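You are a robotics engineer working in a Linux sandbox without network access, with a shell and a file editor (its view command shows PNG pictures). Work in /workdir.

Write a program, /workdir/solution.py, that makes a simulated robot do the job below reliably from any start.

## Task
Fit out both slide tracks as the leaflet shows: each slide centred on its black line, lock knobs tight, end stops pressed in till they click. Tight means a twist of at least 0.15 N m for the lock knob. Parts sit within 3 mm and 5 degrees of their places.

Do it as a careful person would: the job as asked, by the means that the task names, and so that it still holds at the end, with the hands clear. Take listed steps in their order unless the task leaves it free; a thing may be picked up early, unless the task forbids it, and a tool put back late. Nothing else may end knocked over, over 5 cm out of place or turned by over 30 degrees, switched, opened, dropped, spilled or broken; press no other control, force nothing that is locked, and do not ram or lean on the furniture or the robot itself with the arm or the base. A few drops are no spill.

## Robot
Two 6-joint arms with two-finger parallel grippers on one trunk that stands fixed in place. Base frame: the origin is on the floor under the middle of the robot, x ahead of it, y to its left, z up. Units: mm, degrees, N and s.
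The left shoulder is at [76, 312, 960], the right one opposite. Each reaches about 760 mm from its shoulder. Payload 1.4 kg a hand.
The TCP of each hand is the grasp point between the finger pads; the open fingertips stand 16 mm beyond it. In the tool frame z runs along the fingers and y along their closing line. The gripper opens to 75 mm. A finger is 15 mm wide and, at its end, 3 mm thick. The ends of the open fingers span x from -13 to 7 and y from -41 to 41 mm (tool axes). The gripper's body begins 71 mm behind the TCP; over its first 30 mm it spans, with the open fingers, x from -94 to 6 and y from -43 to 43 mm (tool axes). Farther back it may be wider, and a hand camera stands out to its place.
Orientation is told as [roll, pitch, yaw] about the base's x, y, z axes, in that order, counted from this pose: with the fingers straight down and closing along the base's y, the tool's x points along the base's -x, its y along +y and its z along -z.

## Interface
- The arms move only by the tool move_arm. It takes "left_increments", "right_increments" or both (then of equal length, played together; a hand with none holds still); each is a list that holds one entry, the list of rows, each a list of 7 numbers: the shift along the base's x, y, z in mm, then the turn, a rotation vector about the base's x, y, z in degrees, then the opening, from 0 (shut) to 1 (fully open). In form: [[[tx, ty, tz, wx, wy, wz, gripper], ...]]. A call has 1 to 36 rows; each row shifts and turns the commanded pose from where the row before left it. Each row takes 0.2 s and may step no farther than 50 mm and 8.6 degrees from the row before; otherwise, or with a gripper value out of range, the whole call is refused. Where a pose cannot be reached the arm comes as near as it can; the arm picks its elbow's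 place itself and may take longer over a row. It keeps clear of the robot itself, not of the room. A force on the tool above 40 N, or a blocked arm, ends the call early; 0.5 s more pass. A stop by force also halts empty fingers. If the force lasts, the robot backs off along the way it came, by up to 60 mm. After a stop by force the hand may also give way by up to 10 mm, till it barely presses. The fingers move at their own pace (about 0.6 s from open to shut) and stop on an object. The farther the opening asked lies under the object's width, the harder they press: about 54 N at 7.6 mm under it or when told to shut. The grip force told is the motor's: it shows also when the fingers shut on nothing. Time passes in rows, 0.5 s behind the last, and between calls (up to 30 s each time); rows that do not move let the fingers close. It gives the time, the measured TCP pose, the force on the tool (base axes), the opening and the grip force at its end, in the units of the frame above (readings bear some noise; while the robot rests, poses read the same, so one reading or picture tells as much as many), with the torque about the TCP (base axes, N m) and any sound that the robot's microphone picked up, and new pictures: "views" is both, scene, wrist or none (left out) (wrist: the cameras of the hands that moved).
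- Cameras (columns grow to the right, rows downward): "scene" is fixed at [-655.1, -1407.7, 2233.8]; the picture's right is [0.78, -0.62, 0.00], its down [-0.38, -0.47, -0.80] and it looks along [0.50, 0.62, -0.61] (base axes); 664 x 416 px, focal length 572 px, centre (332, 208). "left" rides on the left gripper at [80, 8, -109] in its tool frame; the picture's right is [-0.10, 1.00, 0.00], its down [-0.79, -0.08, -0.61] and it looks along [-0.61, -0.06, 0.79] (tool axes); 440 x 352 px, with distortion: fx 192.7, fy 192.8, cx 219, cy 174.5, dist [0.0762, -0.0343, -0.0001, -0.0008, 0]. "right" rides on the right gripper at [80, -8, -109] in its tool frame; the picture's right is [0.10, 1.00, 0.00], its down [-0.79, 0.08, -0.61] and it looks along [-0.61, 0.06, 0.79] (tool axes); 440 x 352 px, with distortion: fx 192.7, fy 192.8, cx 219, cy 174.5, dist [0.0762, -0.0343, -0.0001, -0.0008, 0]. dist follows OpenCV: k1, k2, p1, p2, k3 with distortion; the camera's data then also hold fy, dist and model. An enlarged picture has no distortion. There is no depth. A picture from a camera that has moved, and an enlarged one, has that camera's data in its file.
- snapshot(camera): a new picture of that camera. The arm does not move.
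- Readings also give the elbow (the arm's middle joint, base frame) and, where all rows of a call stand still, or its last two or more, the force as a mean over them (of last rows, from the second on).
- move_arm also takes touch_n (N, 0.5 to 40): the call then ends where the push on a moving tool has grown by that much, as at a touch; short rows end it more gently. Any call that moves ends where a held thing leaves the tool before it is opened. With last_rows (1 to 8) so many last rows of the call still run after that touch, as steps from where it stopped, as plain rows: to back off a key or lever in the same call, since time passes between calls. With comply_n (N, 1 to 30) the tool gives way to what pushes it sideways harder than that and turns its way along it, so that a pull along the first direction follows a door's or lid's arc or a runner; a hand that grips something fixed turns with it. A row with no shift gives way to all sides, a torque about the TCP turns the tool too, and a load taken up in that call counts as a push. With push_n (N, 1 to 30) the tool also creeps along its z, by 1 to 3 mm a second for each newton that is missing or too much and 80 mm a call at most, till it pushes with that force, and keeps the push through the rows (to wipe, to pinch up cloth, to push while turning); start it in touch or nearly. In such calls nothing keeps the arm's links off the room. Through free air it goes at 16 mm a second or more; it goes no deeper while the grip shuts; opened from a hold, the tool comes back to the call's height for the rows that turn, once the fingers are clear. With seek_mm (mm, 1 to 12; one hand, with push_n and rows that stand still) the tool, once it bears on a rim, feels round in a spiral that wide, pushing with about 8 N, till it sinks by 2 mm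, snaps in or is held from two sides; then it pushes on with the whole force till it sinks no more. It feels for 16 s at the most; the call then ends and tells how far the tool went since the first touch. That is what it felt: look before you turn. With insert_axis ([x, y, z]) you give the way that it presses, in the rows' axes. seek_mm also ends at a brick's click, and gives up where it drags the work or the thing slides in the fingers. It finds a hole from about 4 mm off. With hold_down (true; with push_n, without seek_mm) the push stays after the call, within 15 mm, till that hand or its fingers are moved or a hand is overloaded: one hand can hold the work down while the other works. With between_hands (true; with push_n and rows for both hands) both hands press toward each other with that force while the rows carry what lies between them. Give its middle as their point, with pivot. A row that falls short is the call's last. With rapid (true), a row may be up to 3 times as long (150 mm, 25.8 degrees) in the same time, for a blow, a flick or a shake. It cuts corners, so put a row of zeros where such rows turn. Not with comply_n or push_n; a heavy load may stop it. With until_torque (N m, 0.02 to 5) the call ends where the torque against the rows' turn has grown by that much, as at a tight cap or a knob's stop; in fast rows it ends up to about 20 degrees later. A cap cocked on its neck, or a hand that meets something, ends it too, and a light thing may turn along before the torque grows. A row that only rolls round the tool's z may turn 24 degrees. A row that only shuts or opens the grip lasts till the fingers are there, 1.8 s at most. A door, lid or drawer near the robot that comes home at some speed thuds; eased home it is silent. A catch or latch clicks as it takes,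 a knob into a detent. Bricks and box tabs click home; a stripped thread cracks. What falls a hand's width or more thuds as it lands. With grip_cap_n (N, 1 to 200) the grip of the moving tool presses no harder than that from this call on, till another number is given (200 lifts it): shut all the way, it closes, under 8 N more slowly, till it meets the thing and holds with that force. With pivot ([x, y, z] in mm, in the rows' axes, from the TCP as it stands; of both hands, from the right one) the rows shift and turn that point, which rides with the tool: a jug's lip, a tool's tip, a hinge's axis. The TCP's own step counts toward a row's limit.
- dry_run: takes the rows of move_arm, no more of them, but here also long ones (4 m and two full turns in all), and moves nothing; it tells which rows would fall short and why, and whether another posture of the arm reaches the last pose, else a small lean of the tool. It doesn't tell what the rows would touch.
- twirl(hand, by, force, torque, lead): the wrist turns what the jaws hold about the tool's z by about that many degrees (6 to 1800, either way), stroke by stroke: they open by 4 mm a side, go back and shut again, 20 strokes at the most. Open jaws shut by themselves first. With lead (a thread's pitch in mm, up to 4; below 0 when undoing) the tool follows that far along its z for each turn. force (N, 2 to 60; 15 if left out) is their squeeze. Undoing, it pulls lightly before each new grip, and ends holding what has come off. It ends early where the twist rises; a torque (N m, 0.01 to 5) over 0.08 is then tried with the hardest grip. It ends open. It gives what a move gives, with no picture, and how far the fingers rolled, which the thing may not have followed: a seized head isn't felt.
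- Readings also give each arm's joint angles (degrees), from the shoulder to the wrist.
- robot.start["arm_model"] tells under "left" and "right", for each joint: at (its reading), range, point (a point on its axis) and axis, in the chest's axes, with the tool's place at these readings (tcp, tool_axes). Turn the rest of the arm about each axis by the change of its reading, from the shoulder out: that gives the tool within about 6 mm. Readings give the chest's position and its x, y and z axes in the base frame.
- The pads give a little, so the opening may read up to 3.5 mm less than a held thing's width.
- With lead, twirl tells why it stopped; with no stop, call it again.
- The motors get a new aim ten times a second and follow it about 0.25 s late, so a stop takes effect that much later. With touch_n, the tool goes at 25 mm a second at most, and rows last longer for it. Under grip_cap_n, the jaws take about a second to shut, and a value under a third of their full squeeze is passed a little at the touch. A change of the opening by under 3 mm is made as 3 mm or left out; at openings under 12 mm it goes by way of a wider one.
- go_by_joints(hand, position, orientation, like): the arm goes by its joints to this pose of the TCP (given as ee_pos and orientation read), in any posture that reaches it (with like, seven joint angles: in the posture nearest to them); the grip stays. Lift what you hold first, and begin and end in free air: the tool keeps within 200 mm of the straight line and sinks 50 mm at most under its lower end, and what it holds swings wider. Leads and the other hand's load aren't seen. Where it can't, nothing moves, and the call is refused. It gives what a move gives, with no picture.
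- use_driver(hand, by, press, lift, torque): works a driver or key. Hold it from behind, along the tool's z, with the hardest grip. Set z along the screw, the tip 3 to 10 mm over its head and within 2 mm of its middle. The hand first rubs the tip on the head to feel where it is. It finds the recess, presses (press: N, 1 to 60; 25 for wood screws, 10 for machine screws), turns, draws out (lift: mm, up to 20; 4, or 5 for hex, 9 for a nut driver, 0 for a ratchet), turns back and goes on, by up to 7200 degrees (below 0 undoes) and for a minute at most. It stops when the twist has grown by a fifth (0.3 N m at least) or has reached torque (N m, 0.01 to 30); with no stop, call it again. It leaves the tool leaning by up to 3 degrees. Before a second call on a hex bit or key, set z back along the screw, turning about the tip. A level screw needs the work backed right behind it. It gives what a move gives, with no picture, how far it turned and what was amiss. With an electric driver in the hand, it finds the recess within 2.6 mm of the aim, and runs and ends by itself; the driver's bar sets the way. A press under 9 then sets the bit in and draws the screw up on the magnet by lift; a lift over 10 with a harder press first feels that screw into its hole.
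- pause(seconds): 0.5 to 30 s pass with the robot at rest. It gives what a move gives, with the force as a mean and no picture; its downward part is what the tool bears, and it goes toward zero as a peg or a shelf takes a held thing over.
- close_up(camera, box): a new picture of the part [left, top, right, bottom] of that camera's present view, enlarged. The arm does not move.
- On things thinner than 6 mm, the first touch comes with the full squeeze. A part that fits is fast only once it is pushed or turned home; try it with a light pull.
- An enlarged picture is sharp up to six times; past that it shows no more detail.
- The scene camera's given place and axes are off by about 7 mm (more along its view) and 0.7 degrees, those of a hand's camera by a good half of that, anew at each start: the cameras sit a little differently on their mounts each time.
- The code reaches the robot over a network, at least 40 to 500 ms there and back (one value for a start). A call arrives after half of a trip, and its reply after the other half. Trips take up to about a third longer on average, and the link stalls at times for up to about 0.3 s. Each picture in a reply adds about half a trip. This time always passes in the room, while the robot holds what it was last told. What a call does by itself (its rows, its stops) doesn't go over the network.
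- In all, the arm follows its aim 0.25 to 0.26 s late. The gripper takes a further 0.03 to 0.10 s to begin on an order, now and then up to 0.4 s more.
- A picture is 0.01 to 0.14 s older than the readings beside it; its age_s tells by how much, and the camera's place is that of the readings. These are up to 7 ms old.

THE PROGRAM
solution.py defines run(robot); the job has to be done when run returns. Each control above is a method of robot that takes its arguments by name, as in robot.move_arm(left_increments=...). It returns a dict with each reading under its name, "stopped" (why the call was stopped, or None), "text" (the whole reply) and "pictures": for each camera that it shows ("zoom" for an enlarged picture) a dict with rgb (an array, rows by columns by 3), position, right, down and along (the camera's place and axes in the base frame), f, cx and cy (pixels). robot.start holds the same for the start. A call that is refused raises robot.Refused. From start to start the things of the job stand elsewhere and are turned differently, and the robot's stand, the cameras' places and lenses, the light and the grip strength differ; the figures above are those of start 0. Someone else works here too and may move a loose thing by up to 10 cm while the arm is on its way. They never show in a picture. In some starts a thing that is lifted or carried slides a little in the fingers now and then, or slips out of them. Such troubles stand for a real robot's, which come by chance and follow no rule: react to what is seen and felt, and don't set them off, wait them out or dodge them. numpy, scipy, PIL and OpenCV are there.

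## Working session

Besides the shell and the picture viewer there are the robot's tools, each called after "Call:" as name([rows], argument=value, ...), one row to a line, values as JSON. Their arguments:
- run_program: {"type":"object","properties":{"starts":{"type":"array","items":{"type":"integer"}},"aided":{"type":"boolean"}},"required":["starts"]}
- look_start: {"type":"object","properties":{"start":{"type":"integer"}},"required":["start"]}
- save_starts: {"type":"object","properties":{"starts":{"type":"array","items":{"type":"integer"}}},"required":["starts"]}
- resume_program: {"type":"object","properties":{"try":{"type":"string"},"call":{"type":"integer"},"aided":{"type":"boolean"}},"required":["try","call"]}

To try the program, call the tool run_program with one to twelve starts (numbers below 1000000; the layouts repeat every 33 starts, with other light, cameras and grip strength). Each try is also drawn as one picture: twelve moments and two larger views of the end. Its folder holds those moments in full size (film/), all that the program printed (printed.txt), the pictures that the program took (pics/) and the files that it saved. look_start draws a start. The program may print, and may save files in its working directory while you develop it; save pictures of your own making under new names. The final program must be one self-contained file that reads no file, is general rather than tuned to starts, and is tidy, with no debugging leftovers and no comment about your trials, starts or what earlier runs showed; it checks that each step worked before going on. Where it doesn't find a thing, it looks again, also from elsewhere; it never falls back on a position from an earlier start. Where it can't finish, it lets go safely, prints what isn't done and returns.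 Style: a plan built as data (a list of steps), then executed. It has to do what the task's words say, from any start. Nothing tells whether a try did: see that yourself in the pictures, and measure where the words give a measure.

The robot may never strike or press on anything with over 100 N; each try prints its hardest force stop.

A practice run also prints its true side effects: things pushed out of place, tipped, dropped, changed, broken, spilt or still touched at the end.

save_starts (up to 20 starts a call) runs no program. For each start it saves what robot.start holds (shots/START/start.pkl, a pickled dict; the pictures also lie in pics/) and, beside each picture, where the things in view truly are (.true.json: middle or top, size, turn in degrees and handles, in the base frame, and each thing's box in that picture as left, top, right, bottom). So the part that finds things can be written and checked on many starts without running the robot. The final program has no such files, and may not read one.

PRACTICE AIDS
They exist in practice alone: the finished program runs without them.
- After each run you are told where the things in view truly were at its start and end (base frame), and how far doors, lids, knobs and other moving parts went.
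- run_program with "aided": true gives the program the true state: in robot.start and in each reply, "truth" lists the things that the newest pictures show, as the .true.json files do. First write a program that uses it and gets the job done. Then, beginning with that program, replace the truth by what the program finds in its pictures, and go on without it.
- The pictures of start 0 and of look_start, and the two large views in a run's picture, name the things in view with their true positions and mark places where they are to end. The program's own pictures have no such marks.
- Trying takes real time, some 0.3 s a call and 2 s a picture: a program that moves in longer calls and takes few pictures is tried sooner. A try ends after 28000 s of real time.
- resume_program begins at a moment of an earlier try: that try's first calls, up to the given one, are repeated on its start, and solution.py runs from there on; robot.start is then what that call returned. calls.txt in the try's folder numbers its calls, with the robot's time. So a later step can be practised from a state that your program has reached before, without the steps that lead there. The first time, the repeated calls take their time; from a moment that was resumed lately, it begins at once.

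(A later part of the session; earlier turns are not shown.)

```bash
cd /workdir && cat src/c_models.py src/d_arm.py
```

```text
# ---------------------------------------------------------------- the bench and the parts

BENCH = -12.0
BENCH_LOW, BENCH_HIGH = np.array([-240.0, -640.0]), np.array([335.0, 468.0])
BOARD_HALF = np.array([95.0, 230.0])
TRACK_X, TRACK_TOP, TRACK_END, STOP_Y = 48.0, 12.0, 150.0, 128.0
BOSS = np.array([18.6, 0.0, 31.5])
PIN_TIP = np.array([0.0, 0.0, -35.0])
PIN_FREE, THREAD_LENGTH = 6.5, 6.0
KNOB_HOME = BOSS[2] - PIN_TIP[2] - PIN_FREE - THREAD_LENGTH
SIDES = (1, -1)


def board_shape():
    solids, lines = [box(-95, 95, -230, 230, BENCH, 0)], []
    for x in (TRACK_X, -TRACK_X):
        solids += [box(x - 12, x + 12, -141.5, 141.5, 7, TRACK_TOP), plain(box(x - 5, x + 5, -141.5, 141.5, 0, 7))]
        for s in SIDES:
            nose = [(12, 141.5), (9, TRACK_END), (-9, TRACK_END), (-12, 141.5)]
            solids.append(prism([(x + s * across, s * along) for across, along in nose], 7, TRACK_TOP))
            lines += drawn(ring((x, s * STOP_Y, TRACK_TOP), 3.5, count=12), Z)
    for y in (-75, 0, 75):
        lines += drawn([(-91, y - 2, 0), (91, y - 2, 0), (91, y + 2, 0), (-91, y + 2, 0)], Z)
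    return Shape(solids, lines, spacing=3.5)


def runner(length):
    """The C-shaped body that every slide has."""
    return [box(-length, length, -17, 17, 12.8, 18, 0.5)] + [
        solid for s in SIDES for solid in (box(-length, length, s * 12.45, s * 17, 6.2, 12.8, 0.5),
                                           box(-length, length, s * 6.5, s * 17, 0, 6.2, 0.5))]


BOARD = board_shape()
SNAP = Shape(runner(16) + [cylinder(0, 0, 7.5, 18, 19.4), plain(cylinder(0, 0, 4.4, 18, 23)), plain(cylinder(0, 0, 3.6, 18, 25))],
             drawn(ring((0, 0, 25), 3.7), Z) + [stroke((-16, s * 17, z), (16, s * 17, z), s * Y) for s in SIDES for z in (6.2, 12.8)])
EYE = Shape(runner(16) + [box(-14, 14, -5, 5, 18, 40, 0.5)],
            [edge for s in SIDES for edge in drawn(ring((0, s * 5, 29), 6.7, X, Z), s * Y)])
CAR = Shape(runner(31) + [box(-29.2, -5.4, s * 4.6, s * 9.5, 18, 44.3, 0.5) for s in SIDES]
            + [cylinder(BOSS[0], 0, 7.6, 18, BOSS[2])],
            [edge for s in SIDES for edge in drawn(ring((-17.5, s * 9.5, 33.7), 3.5, X, Z), s * Y)]
            + drawn(ring(BOSS, 4.3), Z))
STOP = Shape([box(-12, 12, -17, 17, 12.3, 23.2, 2)] + [box(-12, 12, s * 12.6, s * 17, 0, 12.3, 0.7) for s in SIDES])
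KNOB = Shape([cylinder(0, 0, 12.35, -7, 7), cylinder(0, 0, 6, -23.5, -7), cylinder(0, 0, 3, PIN_TIP[2], -23.5)],
             drawn(ring((0, 0, 7), 5), Z), roughness=0.75)

HOOD_FRAME = [box(-168, 142, -624, -509, BENCH, 24), box(-170, 130, -640, -513, BENCH, 176)]
NEXT_JOB = [box(-240, 335, -900, -624, BENCH, 40), box(60, 335, -900, -690, BENCH, 260)]
SCREW_BOX, WEBBING, KNOB_BLOCK = box(228, 295, -514, -406, BENCH, 30), cylinder(240, 350, 62, BENCH, 14), \
    box(53, 87, 282, 375, BENCH, 5)
FURNITURE = Shape([plain(solid) for solid in HOOD_FRAME + NEXT_JOB + [SCREW_BOX, WEBBING, KNOB_BLOCK]])
ROBOT_DECK = Shape([plain(box(-100, 170, -460, 460, 833, 905))])


def leaflet_shape(margin):
    """The leaning leaflet as a ramp of slabs, with the edges of its face."""
    xs = np.linspace(-96, 37, 14)
    solids = [box(a - margin, 96 + margin, -210 - margin, 210 + margin, 0, (b + 96) * 2) for a, b in zip(xs, xs[1:])]
    return Shape([plain(solid) for solid in solids])


LEAFLET, LEAFLET_ANYWHERE = leaflet_shape(4), leaflet_shape(60)
LEAFLET_FACE = Shape([plain(box(0, 1, 0, 1, -2, -1))],
                     drawn([(-96, -210, 0), (37, -210, 265), (37, 210, 265), (-96, 210, 0)], -X), spacing=6)


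# ---------------------------------------------------------------- the gripper, in the tool's axes

OPEN, SHUT = 75.0, -2.1
PAD, LENS = np.array([0.0, 0.0, 9.0]), np.array([80.0, 0.0, -109.0])
FINGER_SECTIONS = [(16, -7, 2.7), (-12, -30, 7.5), (-45, -58, 21.1), (-60, -94, 28), (-71, -94, 28)]


def finger_shape(side):
    """One finger with its pad at y = 0, a little oversize. A section is (z, x of its back, thickness)."""
    rings = [[(x, side * y, z + 0.6) for x in (back - 0.6, 7) for y in (-0.6, thick + 0.6)]
             for z, back, thick in FINGER_SECTIONS]
    return Shape([Solid(a + b) for a, b in zip(rings, rings[1:])])


def finger_edges(gap):
    """The fingers' outline as the hand's own camera sees it."""
    lines = [((6, 3.1, 13), (6.1, 7, -9.5)), ((6.1, 8.5, -14.5), (6.4, 19, -40)), ((5.5, 0.9, 16), (5.8, 1.9, 16))]
    if gap > 5:
        lines += [((3, 0.1, 15.7), (-4.6, -0.15, 14.8)), ((-10.2, -0.1, 10.9), (-35.3, 1.05, -18.3))]
    return Shape([plain(box(-91, -90, 0, 1, -91, -90))],
                 [stroke(*(np.add(ends, Y * gap / 2) * [1, s, 1]), X) for ends in lines for s in SIDES], spacing=0.9)


FINGERS = {side: finger_shape(side) for side in SIDES}
PALM = Shape([plain(box(-94, 11, -48, 48, -101, -70)), plain(cylinder(-44, 0, 32, -170, -101))])
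TIP_POINTS = np.array([(x, y, z) for z, back, thick in ((16, -6, 2.7), (9, -12, 3.9), (2, -18, 5.1), (-5, -24, 6.3))
                       for x in np.linspace(back, 6, 5) for y in (0, thick)])
PAD_POINTS = np.array([(x, 0, z) for z in range(17, -30, -3) for x in np.linspace(0.85 * z - 22, 8, 12)])
FINGER_POINTS = np.array([(x, y, z) for z, back, thick in ((-16, -33, 9), (-30, -45, 15), (-45, -58, 21), (-60, -94, 28))
                          for x in np.linspace(back + 3, 3, 3 - z // 15) for y in (5, thick - 3)])
PALM_POINTS = np.array(list(itertools.product(np.linspace(-94, 6, 7), np.linspace(-43, 43, 6), (-71, -101))))
BOOM_POINTS = np.linspace((0, 0, -125), (70, 0, -122), 6)
CAMERA_POINTS = np.array([(88, 8, -119), (88, -8, -119)])


def gripper(gap):
    return [(FINGERS[s], pose(Y * s * gap / 2)) for s in SIDES] + [(PALM, pose())]


class Terrain:
    """The height of everything on the bench, on a grid."""

    CELL, CORNER, SIZE = 2.0, np.array([-640.0, -900.0]), np.array([560, 820])

    def __init__(self, placed):
        self.maps = {0: np.full(self.SIZE, BENCH, np.float32)}
        bodies = [apply(frame, solid.corners) for shape, frame in placed for solid in shape.solids]
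        for corners in sorted(bodies, key=lambda corners: corners[:, 2].max()):
            cells = ((corners[:, :2] - self.CORNER) / self.CELL * 16)[:, ::-1].astype(np.int32)
            cv2.fillConvexPoly(self.maps[0], cv2.convexHull(np.ascontiguousarray(cells)), float(corners[:, 2].max()), shift=4)

    def height(self, points, radius=0):
        """The greatest height within the radius of each point."""
        if radius not in self.maps:
            size = 2 * int(radius / self.CELL) + 1
            kernel = cv2.getStructuringElement(cv2.MORPH_ELLIPSE if radius < 20 else cv2.MORPH_RECT, (size, size))
            self.maps[radius] = cv2.dilate(self.maps[0], kernel)
        cells = np.clip(((points[..., :2] - self.CORNER) / self.CELL + 0.5).astype(int), 0, self.SIZE - 1)
        return self.maps[radius][cells[..., 0], cells[..., 1]]

    def headroom(self, points, radius, margin=0):
        """How far balls of that radius (last but one axis) could sink, keeping a margin to the sides."""
        return (points[..., 2] - radius - self.height(points, radius + margin)).min(-1)


# ---------------------------------------------------------------- one arm: its errors, its moves and its camera

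class Trouble(Exception):
    """Something went other than planned; a new look may mend it."""


JOINT_LAG = np.array([0.25, 0.8, 0.6, 0.45, 0.35, 0.35])
STIFFNESS = np.radians([80.0, 80.0, 80.0, 10.0, 10.0, 10.0])
ERROR_SIZES = np.array([2.0] * 6 + [30.0] * 3 + [1.5, 1.5, 4.0] + [1.0] * 3 + [0.4] * 3)
POSE_NOISE = spread(0.5, 0.1)


def camera_pose(picture):
    left, _, right = np.linalg.svd(np.array([picture["right"], picture["down"], picture["along"]]).T)
    return pose(picture["position"], left @ right)


def rows_through(aims, pace, grip):
    """The rows of move_arm that lead through these joint angles, at most pace mm each."""
    rows = []
    for start, end in zip(aims, aims[1:]):
        count = int(np.abs(end - start).max() // 8) + 1
        while np.abs(end - start).max() > 1e-6:
            tools = link_frames(np.linspace(start, end, count + 1))[-1]
            steps = np.array([difference(a, b) for a, b in zip(tools, tools[1:])])
            excess = max(norm(steps[:, :3], axis=1).max() / pace, norm(steps[:, 3:], axis=1).max() / min(8.2, pace / 3))
            if excess <= 1:
                rows += [step + [grip] for step in steps.tolist()]
                break
            count = max(count + 1, int(count * excess))
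    return rows


class Arm:
    def __init__(self, robot, hand):
        self.robot, self.hand = robot, hand
        self.side = 1 if hand == "left" else -1
        self.heard = ""
        self.read(robot.start)
        self.told_mount = inv(SHOULDER[hand] @ link_frames(self.joints)[-1]) @ camera_pose(robot.start["pictures"][hand])
        self.mount = self.told_mount
        self.base, self.errors, self.mend, self.sightings = SHOULDER[hand], np.zeros(18), pose(), []
        self.aim, self.halt = self.joints, None
        self.lag = np.array([JOINT_LAG, -JOINT_LAG])
        self.opening, self.load, self.held = OPEN, None, None

    def read(self, reply):
        turned = Rotation.from_euler("xyz", reply[self.hand + "_orientation"], degrees=True).as_matrix()
        self.joints = joints_for(inv(SHOULDER[self.hand]) @ pose(reply[self.hand + "_ee_pos"], turned) @ TOOL_DOWN)
        self.gap, self.torque = reply[self.hand + "_finger_gap"], reply[self.hand + "_torque"][2]
        self.heard += str(reply.get("heard") or "")
        self.reply = reply

    # Where the arm truly is. Its errors are six joint offsets, a step of its base and a step of its tool;
    # the mend is what the latest look showed beyond these.

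    def frames(self, joints, errors=None):
        base, errors = (self.mend @ self.base, self.errors) if errors is None else (self.base, errors)
        frames = [nudged(base, errors[6:12]) @ frame for frame in link_frames(joints + errors[:6])]
        return frames[:-1] + [nudged(frames[-1], errors[12:])]

    @property
    def tool(self):
        return self.frames(self.joints)[-1]

    @property
    def camera(self):
        return self.tool @ self.mount

    def solve(self, tools):
        base = nudged(self.mend @ self.base, self.errors[6:12])
        return joints_for(inv(base) @ tools @ inv(nudged(pose(), self.errors[12:]))) - self.errors[:6]

    def strain(self, joints):
        """A cost for being near a joint's limit or full stretch; infinite where there is no room to work."""
        room = np.minimum(joints - JOINT_LOW, JOINT_HIGH - joints).min(-1)
        bend = joints[..., 2] - ELBOW_BEND + min(self.errors[2], 0)
        cost = np.maximum(12 - room, 0) * 0.15 + np.maximum(50 - bend, 0) ** 2 / 300 + np.maximum(bend - 125, 0) * 0.1
        return np.where((room > 3) & (bend > 14), cost, np.inf)

    def headroom(self, terrain, joints, gaps, load=None, margin=0):
        """How far the arm could sink from each of these postures, with the load's points (tool axes) in the hand."""
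        frames = self.frames(joints)
        tool = frames[-1]
        aside = (tool[:, :3, 1] * np.reshape(gaps, (-1, 1)) / 2)[:, None]
        groups = [(apply(tool, points * [1, s, 1]) + s * aside, radius)
                  for points, radius in ((TIP_POINTS, 2), (FINGER_POINTS, 6)) for s in SIDES]
        groups += [(apply(tool, PALM_POINTS), 8), (apply(tool, BOOM_POINTS), 12), (apply(tool, CAMERA_POINTS), 18),
                   (apply(frames[5], [(0, 0, 50), (0, 0, 0)]), 36), (apply(frames[3], [(0, 0, 0), (70, 0, 73)]), 44),
                   (apply(frames[2], [(0, 0, 130), (0, 0, 190)]), 44)]
        if load is not None:
            groups.append((apply(tool, load), 2))
        return np.min([terrain.headroom(points, radius, margin) for points, radius in groups], axis=0)

    # Learning the errors from pictures.

    def learn(self):
        """Fits the errors to all sightings: (joints, the camera's pose as seen, its covariance)."""
        joints = np.array([sighting[0] for sighting in self.sightings])
        back = inv(np.array([sighting[1] for sighting in self.sightings]))
        weights = np.linalg.cholesky(inv(np.array([sighting[2] for sighting in self.sightings]) + POSE_NOISE))

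        def misses(errors):
            change = back @ self.frames(joints, errors)[-1] @ self.mount
            steps = np.hstack([change[:, :3, 3], Rotation.from_matrix(change[:, :3, :3]).as_rotvec(degrees=True)])
            return np.einsum("nij,ni->nj", weights, steps)

        for _ in range(4):
            miss = misses(self.errors)
            trust = np.repeat(1 / (1 + (miss ** 2).sum(1) / 25), 6)
            slope = np.array([(misses(self.errors + 0.01 * step) - miss).ravel() / 0.01 for step in np.eye(18)])
            self.information = (slope * trust) @ slope.T + np.diag(ERROR_SIZES ** -2)
            self.errors = self.errors - np.linalg.solve(
                self.information, (slope * trust) @ miss.ravel() + self.errors / ERROR_SIZES ** 2)
        self.mend = pose()

    def doubt(self):
        """The covariance of the camera's present pose, in its own axes."""
        cameras = [self.frames(self.joints, self.errors + 0.01 * step)[-1] @ self.mount for step in np.eye(19, 18)]
        slope = np.array([offset(cameras[-1], camera) / 0.01 for camera in cameras[:-1]])
        return slope.T @ inv(self.information) @ slope + POSE_NOISE

    def find_fingers(self):
        """Finds how the camera sits on the gripper from the outline of the open and the shut fingers."""
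        anchor, covariance = inv(self.told_mount), spread(4, 0.35)
        frame = anchor
        for gap in (SHUT, OPEN):
            self.grip(max(gap, 0))
            view, edges = self.picture((120, 110, 320, 270), covered=False), finger_edges(gap)
            if gap == SHUT:
                frame = view.best_swing(edges, frame, 30)[0] @ frame
            fit = fit_shape([view], edges, frame, covariance, (10, 7, 4, 2, 2), anchor)
            if fit.score < 0.55:
                return False
            anchor = frame = fit.frame
            covariance = inv(inv(covariance) + fit.information) + spread(0.1, 0.02)
        self.mount = inv(frame)
        return True

    def picture(self, area=FULL_PICTURE, covered=True):
        picture = self.robot.close_up(camera=self.hand, box=[float(edge) for edge in area])["pictures"]["zoom"]
        self.joints = joints_for(inv(SHOULDER[self.hand]) @ camera_pose(picture) @ inv(self.told_mount))
        return View(picture, [(shape, inv(self.mount) @ frame) for shape, frame in gripper(self.gap) if covered])

    def close_up(self, point, radius):
        """A picture of what lies within the radius of a point."""
        x, y, depth = apply(inv(self.camera), point)
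        depth = max(depth, 40.0)
        half = np.clip(193 * radius * math.hypot(x, y, depth) / depth ** 2, 30, 176) * np.array([1.25, 1])
        middle = np.clip(np.array([x, y]) / depth * 193 + (219, 174.5), half, FULL_PICTURE[2:] - half)
        return self.picture([*(middle - half), *(middle + half)])

    # Moving. Each joint comes to rest short of its aim, so the aims lie that much beyond the goals.

    def send(self, rows, **options):
        for first in range(0, len(rows), 36):
            reply = self.robot.move_arm(**{self.hand + "_increments": [rows[first:first + 36]]}, **options)
            self.read(reply)
            if reply["stopped"] or any("out of reach" in key for key in reply):
                self.halt = reply["stopped"] or "out of reach"
                self.get_in_step()
                return False
        return True

    def still(self, count=1):
        return [[0.0] * 6 + [self.opening / OPEN]] * count

    def grip(self, opening, **options):
        self.opening = float(np.clip(opening, 0, OPEN))
        return self.send(self.still(2), **options)

    def get_in_step(self):
        """Sets the robot's aim, which is unknown at first and after a call that ended early, to where the arm is."""
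        tool = SHOULDER[self.hand] @ link_frames(self.joints)[-1] @ TOOL_DOWN
        turned = Rotation.from_matrix(tool[:3, :3]).as_euler("xyz", degrees=True)
        self.aim = self.joints
        try:
            self.read(self.robot.go_by_joints(hand=self.hand, position=tool[:3, 3].tolist(), orientation=turned.tolist(),
                                              like=list(self.reply[self.hand + "_joint angles"])))
        except self.robot.Refused:
            pass

    def drive(self, path, pace=40.0, free=True, winds=None, hold=1, **options):
        """Goes through a list of postures, and in free air learns how far each joint stays behind its aim.

        Winds are added to the aims, to press on something.
        """
        if not np.isfinite(path).all():
            raise Trouble("a place is out of reach")
        aims, here, start = [self.aim], self.joints, self.joints
        for goal, wind in zip(path, np.zeros(np.shape(path)) if winds is None else winds):
            step = goal - here
            lag = self.lag.mean(0) + (self.lag[0] - self.lag[1]) / 2 * np.clip(step / 0.12, -1, 1)
            if winds is None and np.abs(here + lag - aims[-1]).max() > 0.3 and np.abs(step).max() > 0.6:
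                aims.append(here + lag)
            aims.append(goal + lag + wind)
            here = goal
        aims = np.clip(aims, JOINT_LOW + [0, 0, 16, 0, 0, 0], JOINT_HIGH)
        rows = rows_through(aims, pace, self.opening / OPEN)
        if rows and norm(rows[-1][:3]) > 4 and winds is None:
            rows[-1:] = [[share * step for step in rows[-1][:6]] + rows[-1][6:] for share in (0.55, 0.3, 0.15)]
        self.aim = aims[-1]
        if not self.send(rows + self.still(hold), **options):
            return False
        if free:
            moved = np.array([np.minimum(way * step, way * (self.joints - start)) > 0.5 for way in SIDES])
            self.lag += 0.15 * moved * np.clip(self.aim - self.joints - self.lag, -1, 1)
        return True

    def glide(self, goal, pace=15.0, free=True, **options):
        """Takes the tool to a pose in a straight line."""
        start = self.tool
        step = difference(start, goal)
        shares = np.linspace(0, 1, int(max(norm(step[:3]) / 30, norm(step[3:]) / 8)) + 2)[1:]
        tools = np.array([pose(start[:3, 3] + s * step[:3], rot(s * step[3:]) @ start[:3, :3]) for s in shares])
        if not self.drive(self.solve(tools), pace, free, **options):
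            raise Trouble(f"the {self.hand} arm was stopped: {self.halt}")

    def wind_up(self, joints, force, point, torque=(0, 0, 0)):
        """How far the joints' aims must lie beyond a posture for a point of the tool to exert a force and a torque."""
        frames = self.frames(joints)
        lever = apply(frames[-1], point) - np.array([frame[:3, 3] for frame in frames[:-1]])
        axes = np.array([frame[:3, axis] for frame, (axis, _, _) in zip(frames, LINKS)])
        return (axes * (np.cross(lever / 1000, force) + torque)).sum(1) / STIFFNESS

    def bear(self, steps, point, pace=8.0, hold=1):
        """Goes through (tool pose, force) steps in touch with the work. The forces act at a point of the tool."""
        path = self.solve(np.array([tool for tool, _ in steps]))
        winds = [self.wind_up(joints, force, point) for joints, (_, force) in zip(path, steps)]
        return self.drive(path, pace, False, winds, hold)

    def settle(self, goal, tolerance, point=PAD, tries=6):
        """Glides to a pose and corrects till a point of the tool is within the tolerance (per axis) of its place."""
        for _ in range(tries):
            self.glide(goal)
            if (np.abs(apply(goal, point) - apply(self.tool, point)) <= tolerance).all():
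                return True
        return False
```

```bash
cd /workdir && cat src/e_bench.py
```

```text
# ---------------------------------------------------------------- the kinds of part

def resting(shape, frame):
    """The pose, turned like the frame, in which the shape lies on the plane z = 0 with its middle over the origin."""
    middle = apply(frame, shape.middle)
    return pose([-middle[0], -middle[1], -apply(frame, shape.corners)[:, 2].min()]) @ frame


@dataclass(eq=False)
class Kind:
    """Period: the turn about z that leaves it the same. A hold is (closing axis, width, point, greatest lean, cost).

    Serves tells by a grip and its width whether the part can be put in its place with it.
    """
    name: str
    shape: Shape
    colour: str
    count: int
    period: int
    holds: list
    tilts: tuple = (0,)
    serves: object = lambda grip, width: True

    def __post_init__(self):
        """Lists the grips (the tool in the part's axes) at which the shut fingers touch nothing but the hold."""
        across = {"x": turn(2, -90), "y": pose(), "z": turn(0, 90)}
        grips = [(pose(point) @ across[closing] @ turn(1, lean) @ turn(2, flip) @ TOOL_DOWN @ pose(-PAD), width, cost)
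                 for closing, width, point, limit, cost in self.holds for flip in (0, 180)
                 for lean in np.arange(-180, 180, 7.5) if abs(lean) <= limit]
        grips = [(grip, width, cost) for grip, width, cost in grips if not any(
            self.shape.contains(apply(grip, PAD_POINTS + Y * side * (width / 2 + 1))).any() for side in SIDES)]
        self.grips, self.widths, self.costs = (np.array(column) for column in zip(*grips))
        self.serving = np.array([self.serves(grip, width) for grip, width, _ in grips])
        self.length = float(np.ptp(self.shape.corners[:, 0]))
        self.radius = float(norm(self.shape.corners - self.shape.middle, axis=1).max())
        self.least_score = 0.56 + 0.2 * self.shape.roughness

    def rests(self, tumbled):
        if not tumbled:
            return [resting(self.shape, turn(1, tilt)) for tilt in self.tilts]
        tips = [turn(0, 90), turn(0, -90), turn(1, 90), turn(1, -90), turn(0, 180)]
        return [resting(self.shape, tip) for tip in (tips[-1:] if self.shape is KNOB else tips)]


SLIDE_HOLDS = [("x", 32, (0, 0, 14.5), 180, 0.3), ("y", 34, (0, 0, 12), 180, 0)]
EYE_HOLDS = SLIDE_HOLDS + [("x", 28, (0, 0, 32), 60, 0.8), ("y", 10, (0, 0, 33), 60, 1.0)]
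STOP_HOLDS = [("x", 24, (0, 0, 17.5), 180, 0), ("x", 24, (0, 0, 21), 60, 1.0), ("y", 34, (0, 0, 15), 180, 0)]
END_STOP = Kind("end stop", STOP, "yellow", 4, 180, STOP_HOLDS, serves=lambda grip, width: width == 24)
SNAP_SLIDE = Kind("snap slide", SNAP, "pale", 2, 180, SLIDE_HOLDS)
HINGE_CAR = Kind("hinge car", CAR, "pale", 2, 360, [("x", 62, (0, 0, 14.5), 180, 0.6), ("y", 34, (-3, 0, 12), 180, 0)])
RED_EYE = Kind("red eye slide", EYE, "red", 1, 180, EYE_HOLDS)
GREEN_EYE = Kind("green eye slide", EYE, "green", 1, 180, EYE_HOLDS)
KNOB_HOLDS = [("y", 25.6, (0, 0, 0), 180, 0), ("y", 12, (0, 0, -17), 180, 1.5), ("y", 12, (0, 0, -25), 180, 2.5),
              ("z", 42, (0, 0, -14), 180, 1.5)]
LOCK_KNOB = Kind("lock knob", KNOB, "black", 2, 15, KNOB_HOLDS, tilts=(90, 72, 106),
                 serves=lambda grip, width: width == 25.6 and unit(apply(grip, LENS))[2] < 0.87)
KINDS = [END_STOP, SNAP_SLIDE, HINGE_CAR, RED_EYE, GREEN_EYE, LOCK_KNOB]


@dataclass(eq=False)
class Part:
    """Fast: pressed home or screwed tight."""
    kind: Kind
    frame: np.ndarray
    fast: bool = False

    @property
    def middle(self):
        return apply(self.frame, self.kind.shape.middle)

    def in_line(self, x, slack=4.5, skew=10):
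        """Whether it stands upright on the line of the track at x, and turned as it is to sit there."""
        along = -self.frame[1, 0] if self.kind.period == 360 else abs(self.frame[1, 0])
        turned = along < math.cos(math.radians(skew)) and self.kind is not LOCK_KNOB
        return abs(self.frame[0, 3] - x) < slack and self.frame[2, 2] > 0.985 and not turned

    def is_on(self, x):
        """Whether it sits on the track at x, if only with its end; or, if it is a knob, in a boss there."""
        level = KNOB_HOME + THREAD_LENGTH / 2 if self.kind is LOCK_KNOB else 0
        engaged = abs(self.frame[1, 3]) < TRACK_END + self.kind.length / 2 - 2
        return engaged and self.in_line(x, 6, 18) and abs(self.frame[2, 3] - level) < (7 if level else 5)

    @property
    def fitted(self):
        return any(self.is_on(side * TRACK_X) for side in SIDES)


def on_track(x, y, z=0.0):
    """The pose of a slide or stop on a track; a hinge car then has its ears toward the lettering."""
    return pose([x, y, z]) @ turn(2, -90)


def floor_at(point):
    return 0.0 if (np.abs(point[:2]) < BOARD_HALF).all() else BENCH


def squared_up(kind, frame):
    """A fitted pose without what is only noise: a slight tilt, or a knob's turn about its own axis."""
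    rotation = frame[:3, :3]
    if kind is LOCK_KNOB:
        if abs(rotation[2, 2]) > 0.97:
            return pose(frame[:3, 3], turn(1, 0 if rotation[2, 2] > 0 else 180)[:3, :3])
        level = unit(np.cross(Z, rotation[:, 2]))
        return pose(frame[:3, 3], np.column_stack([np.cross(level, rotation[:, 2]), level, rotation[:, 2]]))
    up = rotation[:, np.abs(rotation[2]).argmax()]
    if abs(up[2]) < math.cos(math.radians(4)):
        return frame
    middle = apply(frame, kind.shape.middle)
    return pose(middle, turn_between(up * np.sign(up[2]), Z) @ rotation) @ pose(-kind.shape.middle)


# ---------------------------------------------------------------- the bench as far as it is known

HOVER = 45.0
FIRST_LOOKS = [(-20, 5, 85, 80, 0, -20), (-42, 5, 85, 80, 0, -20), (5, 10, 80, 80, 0, 0), (-30, 0, 85, 70, 0, 0)]
TUCKED = np.array([45.0, -10, 110, 70, 0, 0])
BENCH_CELLS = np.array([(x, y, BENCH + 15) for x in range(-220, 300, 40) for y in range(-490, 460, 40)], float)


def mirrored(arm, joints):
    """A posture of the left arm, for either arm."""
    return np.multiply(joints, [arm.side, 1, 1, 1, arm.side, arm.side]).astype(float)


class Bench:
    def __init__(self, robot):
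        self.arms = [Arm(robot, "right"), Arm(robot, "left")]
        self.busy = None
        self.parts, self.shunned = [], []
        self.leaflet, self.leaflet_merit = (LEAFLET_ANYWHERE, pose([226, 0, BENCH])), 0.0
        self.deck = None
        self.random = np.random.default_rng(0)

    def placed(self, without=()):
        """The parts that lie on the bench."""
        without = [*without, *(arm.load for arm in self.arms)]
        return [(part.kind.shape, part.frame) for part in self.parts if part not in without]

    def terrain(self, without=()):
        return Terrain([(BOARD, pose()), (FURNITURE, pose()), self.leaflet, (ROBOT_DECK, self.deck)] + self.placed(without))

    def covers(self, arm, without=(), near=None):
        """The parts that may hide something from the camera, in its axes."""
        if arm.load:
            arm.load.frame = arm.tool @ arm.held
        others = [part for part in self.parts if part not in without and (near is None or norm(part.middle - near) < 130)]
        return [(part.kind.shape, inv(arm.camera) @ part.frame) for part in others]

    # Getting about.

    def lifted(self, arm, joints, level):
        """Postures with the tool raised to a level; those that lean and stray the least come first."""
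        tool = arm.frames(joints)[-1]
        rise = level - tool[2, 3]
        if rise < 5:
            return joints[None]
        outward = unit((tool[:3, 3] - arm.base[:3, 3]) * [1, 1, 0])
        aside = np.cross(outward, Z)
        choices = arm.solve(np.array([
            pose(tool[:3, 3] + rise * (Z - inward * outward + across * aside), rot(aside * lean) @ tool[:3, :3])
            for across in (0, 0.4, -0.4, 1, -1) for inward in (0, 0.3, 0.7, 1.5) for lean in (0, 5, 10, 17, 25, 35)]))
        return choices[np.isfinite(arm.strain(choices))]

    def route(self, arm, goal, margin):
        """The postures on the lowest way to a goal that clears everything by the margin, if there is one."""
        terrain, gap = self.terrain(), arm.gap
        load = apply(arm.held, arm.load.kind.shape.corners) if arm.load else None

        def room(start, end, sideways):
            postures = np.linspace(start, end, int(np.abs(end - start).max() / 1.2) + 2)
            return arm.headroom(terrain, postures, gap, load, sideways).min()

        def way_out(end, level):
            tops, least = self.lifted(arm, end, level), min(room(end, end, 0), 0) - 1
            tops = tops[arm.headroom(terrain, tops, gap, load, margin) > margin] if len(tops) else tops
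            return next((top for top in tops if room(end, top, 0) >= least), None)

        heights = [arm.frames(joints)[-1][2, 3] for joints in (arm.joints, goal)]
        levels = [min(heights)] + [max(heights) + rise for rise in (0, 25, 50, 80, 120, 170)]
        for tuck, level in itertools.product((False, True), levels):
            up, over = way_out(arm.joints, level), way_out(goal, level)
            if up is not None and over is not None:
                way = [up] + [np.r_[end[0], TUCKED[1:5], end[5]] for end in (up, over) if tuck] + [over]
                if all(room(a, b, margin) > margin for a, b in zip(way, way[1:])):
                    return [joints for joints in way if (joints != arm.joints).any() and (joints != goal).any()] + [goal]
        return None

    def withdraw(self, arm, height=HOVER):
        """Raises the tool from the work. False if something holds it back."""
        path = np.vstack([self.lifted(arm, arm.joints, arm.tool[2, 3] + rise)[:1] for rise in (min(12, height / 2), height)])
        return not len(path) or arm.drive(path, pace=20, free=False) and arm.frames(path[-1])[-1][2, 3] - arm.tool[2, 3] < 15

    def take_up(self, arm, opening):
        """Makes an arm the working one and sets its empty jaws, above anything that they would meet."""
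        self.give_way_to(arm)
        if abs(arm.opening - opening) > 0.5:
            gaps = np.linspace(arm.gap, opening, 8)
            room = arm.headroom(self.terrain(), np.tile(arm.joints, (len(gaps), 1)), gaps, margin=4).min()
            if room < 6:
                self.withdraw(arm, 12 - room)
            arm.grip(opening)

    def travel(self, arm, goal, margin=12):
        """Moves an arm to a posture, over everything in its way."""
        if not np.isfinite(goal).all():
            raise Trouble("a place is out of reach")
        self.give_way_to(arm)
        path = self.route(arm, goal, margin) or self.route(arm, goal, margin // 2)
        if not path:
            raise Trouble(f"the {arm.hand} arm has no free way")
        if not arm.drive(path, pace=30 if arm.load else 45):
            raise Trouble(f"the {arm.hand} arm was stopped on its way: {arm.halt}")

    def give_way_to(self, arm):
        """Parks the other arm, if it was the last to work."""
        if self.busy not in (None, arm):
            self.travel(self.busy, mirrored(self.busy, TUCKED))
        self.busy = arm

    def outlooks(self, arm, lowest, margin):
        """Many different postures above the bench from which the hand's camera can look."""
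        joints = self.random.uniform((-75, -10, 45, 135, -22, -85), (75, 60, 120, 185, 22, 85), (6000, 6))
        joints[:, 3] -= joints[:, 1] + joints[:, 2]
        heights = arm.frames(joints)[-1][:, 2, 3]
        joints = joints[(arm.strain(joints) < 1) & (heights > lowest) & (heights < lowest + 110)]
        return joints[arm.headroom(self.terrain(), joints, 0, margin=margin) > margin]

    def in_sight(self, arm, joints, points, farthest):
        """Which points the camera has before it, beside the shut fingers, in each of these postures."""
        seen = apply(inv(arm.frames(joints)[-1] @ arm.mount), points)
        u, v = (seen[..., :2] / np.maximum(seen[..., 2:], 1)).transpose(2, 0, 1)
        beside = v < -0.2 + 0.9 * np.minimum(np.abs(u), 0.6)
        return beside & (np.abs(u) < 0.95) & (v > -0.82) & (norm(seen, axis=-1) < farthest)

    # Finding the board, and with it the arms' errors.

    def find_board(self, arm):
        """Seeks the board with nothing known of the arm but its readings, and makes the board the origin."""
        for posture in FIRST_LOOKS:
            arm.drive([mirrored(arm, posture)])
            if not arm.find_fingers():
                continue
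            arm.grip(0)
            view, fits = arm.picture(), []
            for x, y, yaw in itertools.product((380, 470, 560), range(-240, 241, 80), (-7, 0, 7)):
                guess = inv(arm.camera) @ pose([x, y, 750], rot(Z * yaw))
                swing, score = view.best_swing(BOARD, guess, 28)
                fits.append(Fit(swing @ guess, score))
            fits = [fit_shape([view], BOARD, fit.frame, spread(25, 4), (10, 8, 6, 4, 3, 2))
                    for fit in sorted(fits, key=lambda fit: -fit.score)[:6]]
            fit = self.fit_board([view], max(fits, key=lambda fit: fit.merit).frame, spread(12, 3), True)
            if fit.score > 0.6 and fit.count > 600:
                board = arm.camera @ fit.frame
                self.deck = inv(pose(board[:3, 3], rot(Z * heading(board[:3, 0]))))
                arm.base = self.deck @ SHOULDER[arm.hand]
                self.note(arm, fit)
                return view, fit
        raise Trouble(f"the {arm.hand} hand's camera does not find the board")

    def fit_board(self, views, guess, covariance, search, covers=()):
        """The board's pose in the camera; a search also starts from poses scattered about the guess."""
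        if not search:
            starts = [fit_shape(views[:1], BOARD, guess @ pose(Y * shift), covariance, (6, 3), guess, covers).frame
                      for shift in (0, 4, -4)]
            return max((fit_shape(views, BOARD, start, covariance, (5, 3, 2), guess, covers) for start in starts),
                       key=lambda fit: fit.merit)
        starts = [guess] + [nudged(guess, step) for step in self.random.multivariate_normal(np.zeros(6), covariance, 24)]
        swings = [views[0].best_swing(BOARD, start, 24, covers) + (start,) for start in starts]
        fits = [fit_shape(views, BOARD, swing @ start, 4 * covariance, (8, 6, 4, 3, 2), guess, covers)
                for swing, _, start in sorted(swings, key=lambda item: -item[1])[:4]]
        return max(fits, key=lambda fit: fit.merit)

    def note(self, arm, fit, bent=False):
        """Takes a fit of the board as the arm's present place, and learns from it unless the arm is bent by a push."""
        if not bent:
            arm.sightings.append((arm.joints, inv(fit.frame), carried(fit.frame, inv(fit.information + inv(spread(30, 10))))))
            arm.learn()
        expected = inv(arm.camera)
        prior = inv(carried(inv(expected), (30 if bent else 2) * POSE_NOISE))
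        step = np.linalg.solve(fit.information + prior, fit.information @ offset(expected, fit.frame))
        arm.mend = inv(nudged(pose(), step)) @ arm.mend

    def see_board(self, arm, views, bent=False):
        """Fits the board in pictures just taken and corrects the arm by it. None where it does not show well."""
        guess, covers = inv(arm.camera), self.covers(arm)
        covariance = carried(arm.camera, 2 * arm.doubt() + 4 * bent * POSE_NOISE)
        fit = self.fit_board(views, guess, 4 * covariance, len(arm.sightings) < 5, covers)
        if fit.score < 0.62:
            fit = max(fit, self.fit_board(views, guess, 9 * covariance, True, covers), key=lambda fit: fit.merit)
        if fit.score < 0.52 or fit.count < 150:
            return None
        self.note(arm, fit, bent)
        return fit

    def calibrate(self, arm):
        """Looks at the board from postures as unlike as possible, which tells the arm's errors."""
        for other in self.arms:
            other.get_in_step()
            if other is not arm and not other.sightings:
                other.drive([mirrored(other, TUCKED)])
        self.give_way_to(arm)
        view, fit = self.find_board(arm)
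        seen, visited = [(arm.joints, view, fit)], [arm.joints]
        for _ in range(14):
            lowest, margin = (170, 50) if len(seen) < 3 else (85, 26)
            joints = self.outlooks(arm, lowest, margin)
            shares = self.in_sight(arm, joints, BOARD.points[::12], 470).mean(1)
            joints = joints[shares >= min(0.55, 0.8 * shares.max())]
            novelty = norm((joints[:, None] - visited) * [1.5, 1, 1, 1, 1, 0.5], axis=2).min(1)
            self.travel(arm, joints[novelty.argmax()], margin=margin - 10)
            view = arm.picture()
            visited.append(arm.joints)
            fit = self.see_board(arm, [view])
            if fit:
                seen.append((arm.joints, view, fit))
                self.see_leaflet(arm, view)
            if len(seen) == 8:
                break
        if len(seen) < 5:
            raise Trouble(f"the {arm.hand} hand's camera sees the board too seldom")
        for index, (joints, view, fit) in enumerate(seen):
            again = self.fit_board([view], inv(arm.frames(joints, arm.errors)[-1] @ arm.mount), spread(5, 1), False)
            if again.merit > fit.merit:
                arm.sightings[index] = (joints, inv(again.frame), arm.sightings[index][2])
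        arm.learn()

    def see_leaflet(self, arm, view):
        """Keeps the best fit so far of the leaflet, which stands close behind the board."""
        back = inv(arm.camera)
        if view.shows(apply(back @ pose([226, 0, BENCH]), LEAFLET_FACE.points)).mean() < 0.4:
            return
        guesses = [back @ pose([x, y, BENCH], rot(Z * yaw))
                   for x, y, yaw in itertools.product((205, 225, 245), range(-60, 61, 15), (-5, 0, 5))]
        for guess in sorted(guesses, key=lambda guess: -view.best_swing(LEAFLET_FACE, guess, 1)[1])[:4]:
            fit = fit_shape([view], LEAFLET_FACE, guess, spread((15, 15, 1), (0.3, 0.3, 4)), (6, 4, 2))
            if fit.score > 0.55 and fit.merit > self.leaflet_merit:
                self.leaflet, self.leaflet_merit = (LEAFLET, arm.camera @ fit.frame), fit.merit

    # Finding the parts.

    def missing(self):
        return [kind for kind in KINDS if sum(part.kind is kind for part in self.parts) < kind.count]

    def seats(self, kind, near, radius):
        """The poses near a place in which a part of this kind can sit on a track or in a boss."""
        if kind is LOCK_KNOB:
            seats = [pose([*apply(car.frame, BOSS)[:2], KNOB_HOME + rise]) for car in self.parts
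                     if car.kind is HINGE_CAR and car.fitted for rise in (0, THREAD_LENGTH)]
        else:
            places = itertools.product((STOP_Y, -STOP_Y), (0, 8)) if kind is END_STOP else zip(range(-180, 110, 16), [0] * 19)
            seats = [on_track(side * TRACK_X, y, z) for y, z in places for side in SIDES]
        return [seat for seat in seats if norm((seat[:3, 3] - near)[:2]) < radius]

    def match(self, arm, view, kind, guesses, reach, without=(), sink=2.0):
        """The best fit of a part near these poses, each shifted level by up to reach mm. Its frame is the board's."""
        camera, shape = arm.camera, kind.shape
        near = apply(guesses[0], shape.middle)
        covers = self.covers(arm, without, near)
        covers += [(thing, inv(camera) @ frame) for thing, frame in [(FURNITURE, pose()), (BOARD, pose()), self.leaflet]]
        starts = []
        for guess in guesses:
            ray = apply(guess, shape.middle) - camera[:3, 3]
            swing, score = view.best_swing(shape, inv(camera) @ guess, reach * view.f / norm(ray), covers)
            swung = (camera @ swing @ inv(camera))[:3, :3] @ ray
            level = swung * ray[2] / swung[2] if swung[2] < -0.2 * norm(ray) else swung
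            starts.append((score, pose(level - ray) @ guess))
        best = Fit(guesses[0])
        for _, start in sorted(starts, key=lambda item: -item[0])[:4]:
            covariance = spread((8, 8, sink), (5, 5, 12) if kind is LOCK_KNOB else (0.5, 0.5, 12), start[:3, :3].T)
            fit = fit_shape([view], shape, inv(camera) @ start, covariance, covers=covers)
            mask = view.silhouette([(shape, fit.frame)]) & ~view.silhouette(view.covers)
            if fit.count > 40 and fit.merit > best.merit and view.colour_share(mask, kind.colour) > 0.5:
                best = Fit(camera @ fit.frame, fit.score, fit.count, fit.information)
        return best

    def oddities(self, arm, view):
        """Places on the bench where a picture has edges that nothing known explains, the clearest first."""
        back = inv(arm.camera)
        known = [(shape, back @ frame) for shape, frame in self.placed() + [(FURNITURE, pose()), self.leaflet]]
        explained = view.silhouette(known + view.covers)
        rim = np.concatenate([np.linspace((x, -640, BENCH), (x, BENCH_HIGH[1], BENCH), 600) for x in (BENCH_LOW[0], BENCH_HIGH[0])]
                             + [np.linspace((BENCH_LOW[0], BENCH_HIGH[1], BENCH), (*BENCH_HIGH, BENCH), 300)])
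        rim = apply(back, rim)
        lines = np.vstack([view.outline(BOARD, back)[1], view.project(rim[view.shows(rim)])]).round().astype(int)
        explained[lines[:, 1], lines[:, 0]] = 1
        explained = cv2.dilate(explained, np.ones((5, 5), np.uint8))
        clear = np.clip((view.slope / view.grain - 3) / 5, 0, 1).astype(np.float32) * (1 - explained)
        axes = [np.arange(low, high, 4.0) for low, high in zip(BENCH_LOW, BENCH_HIGH)]
        cells = np.stack(np.meshgrid(*axes, [BENCH + 16], indexing="ij"), -1)[:, :, 0]
        seen = apply(back, cells.reshape(-1, 3)).reshape(cells.shape)
        top = cv2.remap(clear, view.project(seen).astype(np.float32), None, cv2.INTER_LINEAR)
        top = cv2.GaussianBlur(top * (norm(seen, axis=2) < 560) * (seen[..., 2] > 30), (0, 0), 3.2)
        peaks = (top == cv2.dilate(top, np.ones((13, 13), np.uint8))) & (top > 0.14)
        return cells[peaks][np.argsort(-top[peaks])]

    def identify(self, arm, place, tumbled):
        """Takes a close look at a place and enters the missing part that lies there, if any."""
        view = arm.close_up(place, 55)
        around = view.silhouette([(Shape([plain(box(-16, 16, -16, 16, -12, 12))]), inv(arm.camera) @ pose(place))])
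        fits = {}
        for kind in self.missing():
            if view.colour_share(around, kind.colour) > 0.08:
                rests = kind.rests(False) + (kind.rests(True) if tumbled else [])
                guesses = [pose([*place[:2], floor_at(place)]) @ turn(2, yaw) @ rest
                           for rest in rests for yaw in range(0, 180 if kind.period == 180 else 360, 15)]
                fit = self.match(arm, view, kind, guesses + (self.seats(kind, place, 60) if tumbled else []), 24)
                if fit.score > kind.least_score and fit.count > 80:
                    fits[kind] = fit
        kind = max(fits, key=lambda kind: fits[kind].merit, default=None)
        if kind:
            part = Part(kind, squared_up(kind, fits[kind].frame))
            if all(norm(part.middle - other.middle) > 24 for other in self.parts):
                self.parts.append(part)
                return part
        return None

    def scan(self, arm, tumbled=False, near=None):
        """Enters the missing parts that a wide picture from here shows; tumbled ones may also lie on the board."""
        view = arm.picture()
        self.see_board(arm, [view])
        places, tried = [place for place in self.oddities(arm, view) if tumbled or floor_at(place * 1.1) == BENCH], []
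        if near is not None:
            places.sort(key=lambda place: norm(place - near))
        for place in places[:12]:
            taken = [part.middle for part in self.parts] + tried
            if self.missing() and all(norm((place - other)[:2]) > 28 for other in taken):
                if not self.identify(arm, place, tumbled):
                    tried.append(place)
        return view.shows(apply(inv(arm.camera), BENCH_CELLS))

    def survey(self, arm, tumbled=False, looks=4):
        """Looks over the arm's side of the bench till nothing is missing."""
        unseen = (BENCH_CELLS[:, 1] * arm.side > -60) & (self.terrain().height(BENCH_CELLS) < 20)
        for _ in range(looks):
            if not self.missing() or unseen.sum() < 4:
                return
            joints = self.outlooks(arm, 130, 20)
            sights = self.in_sight(arm, joints, BENCH_CELLS, 450)
            best = (sights & unseen).sum(1).argmax()
            self.take_up(arm, 0)
            self.travel(arm, joints[best])
            unseen &= ~(self.scan(arm, tumbled) & sights[best])
```

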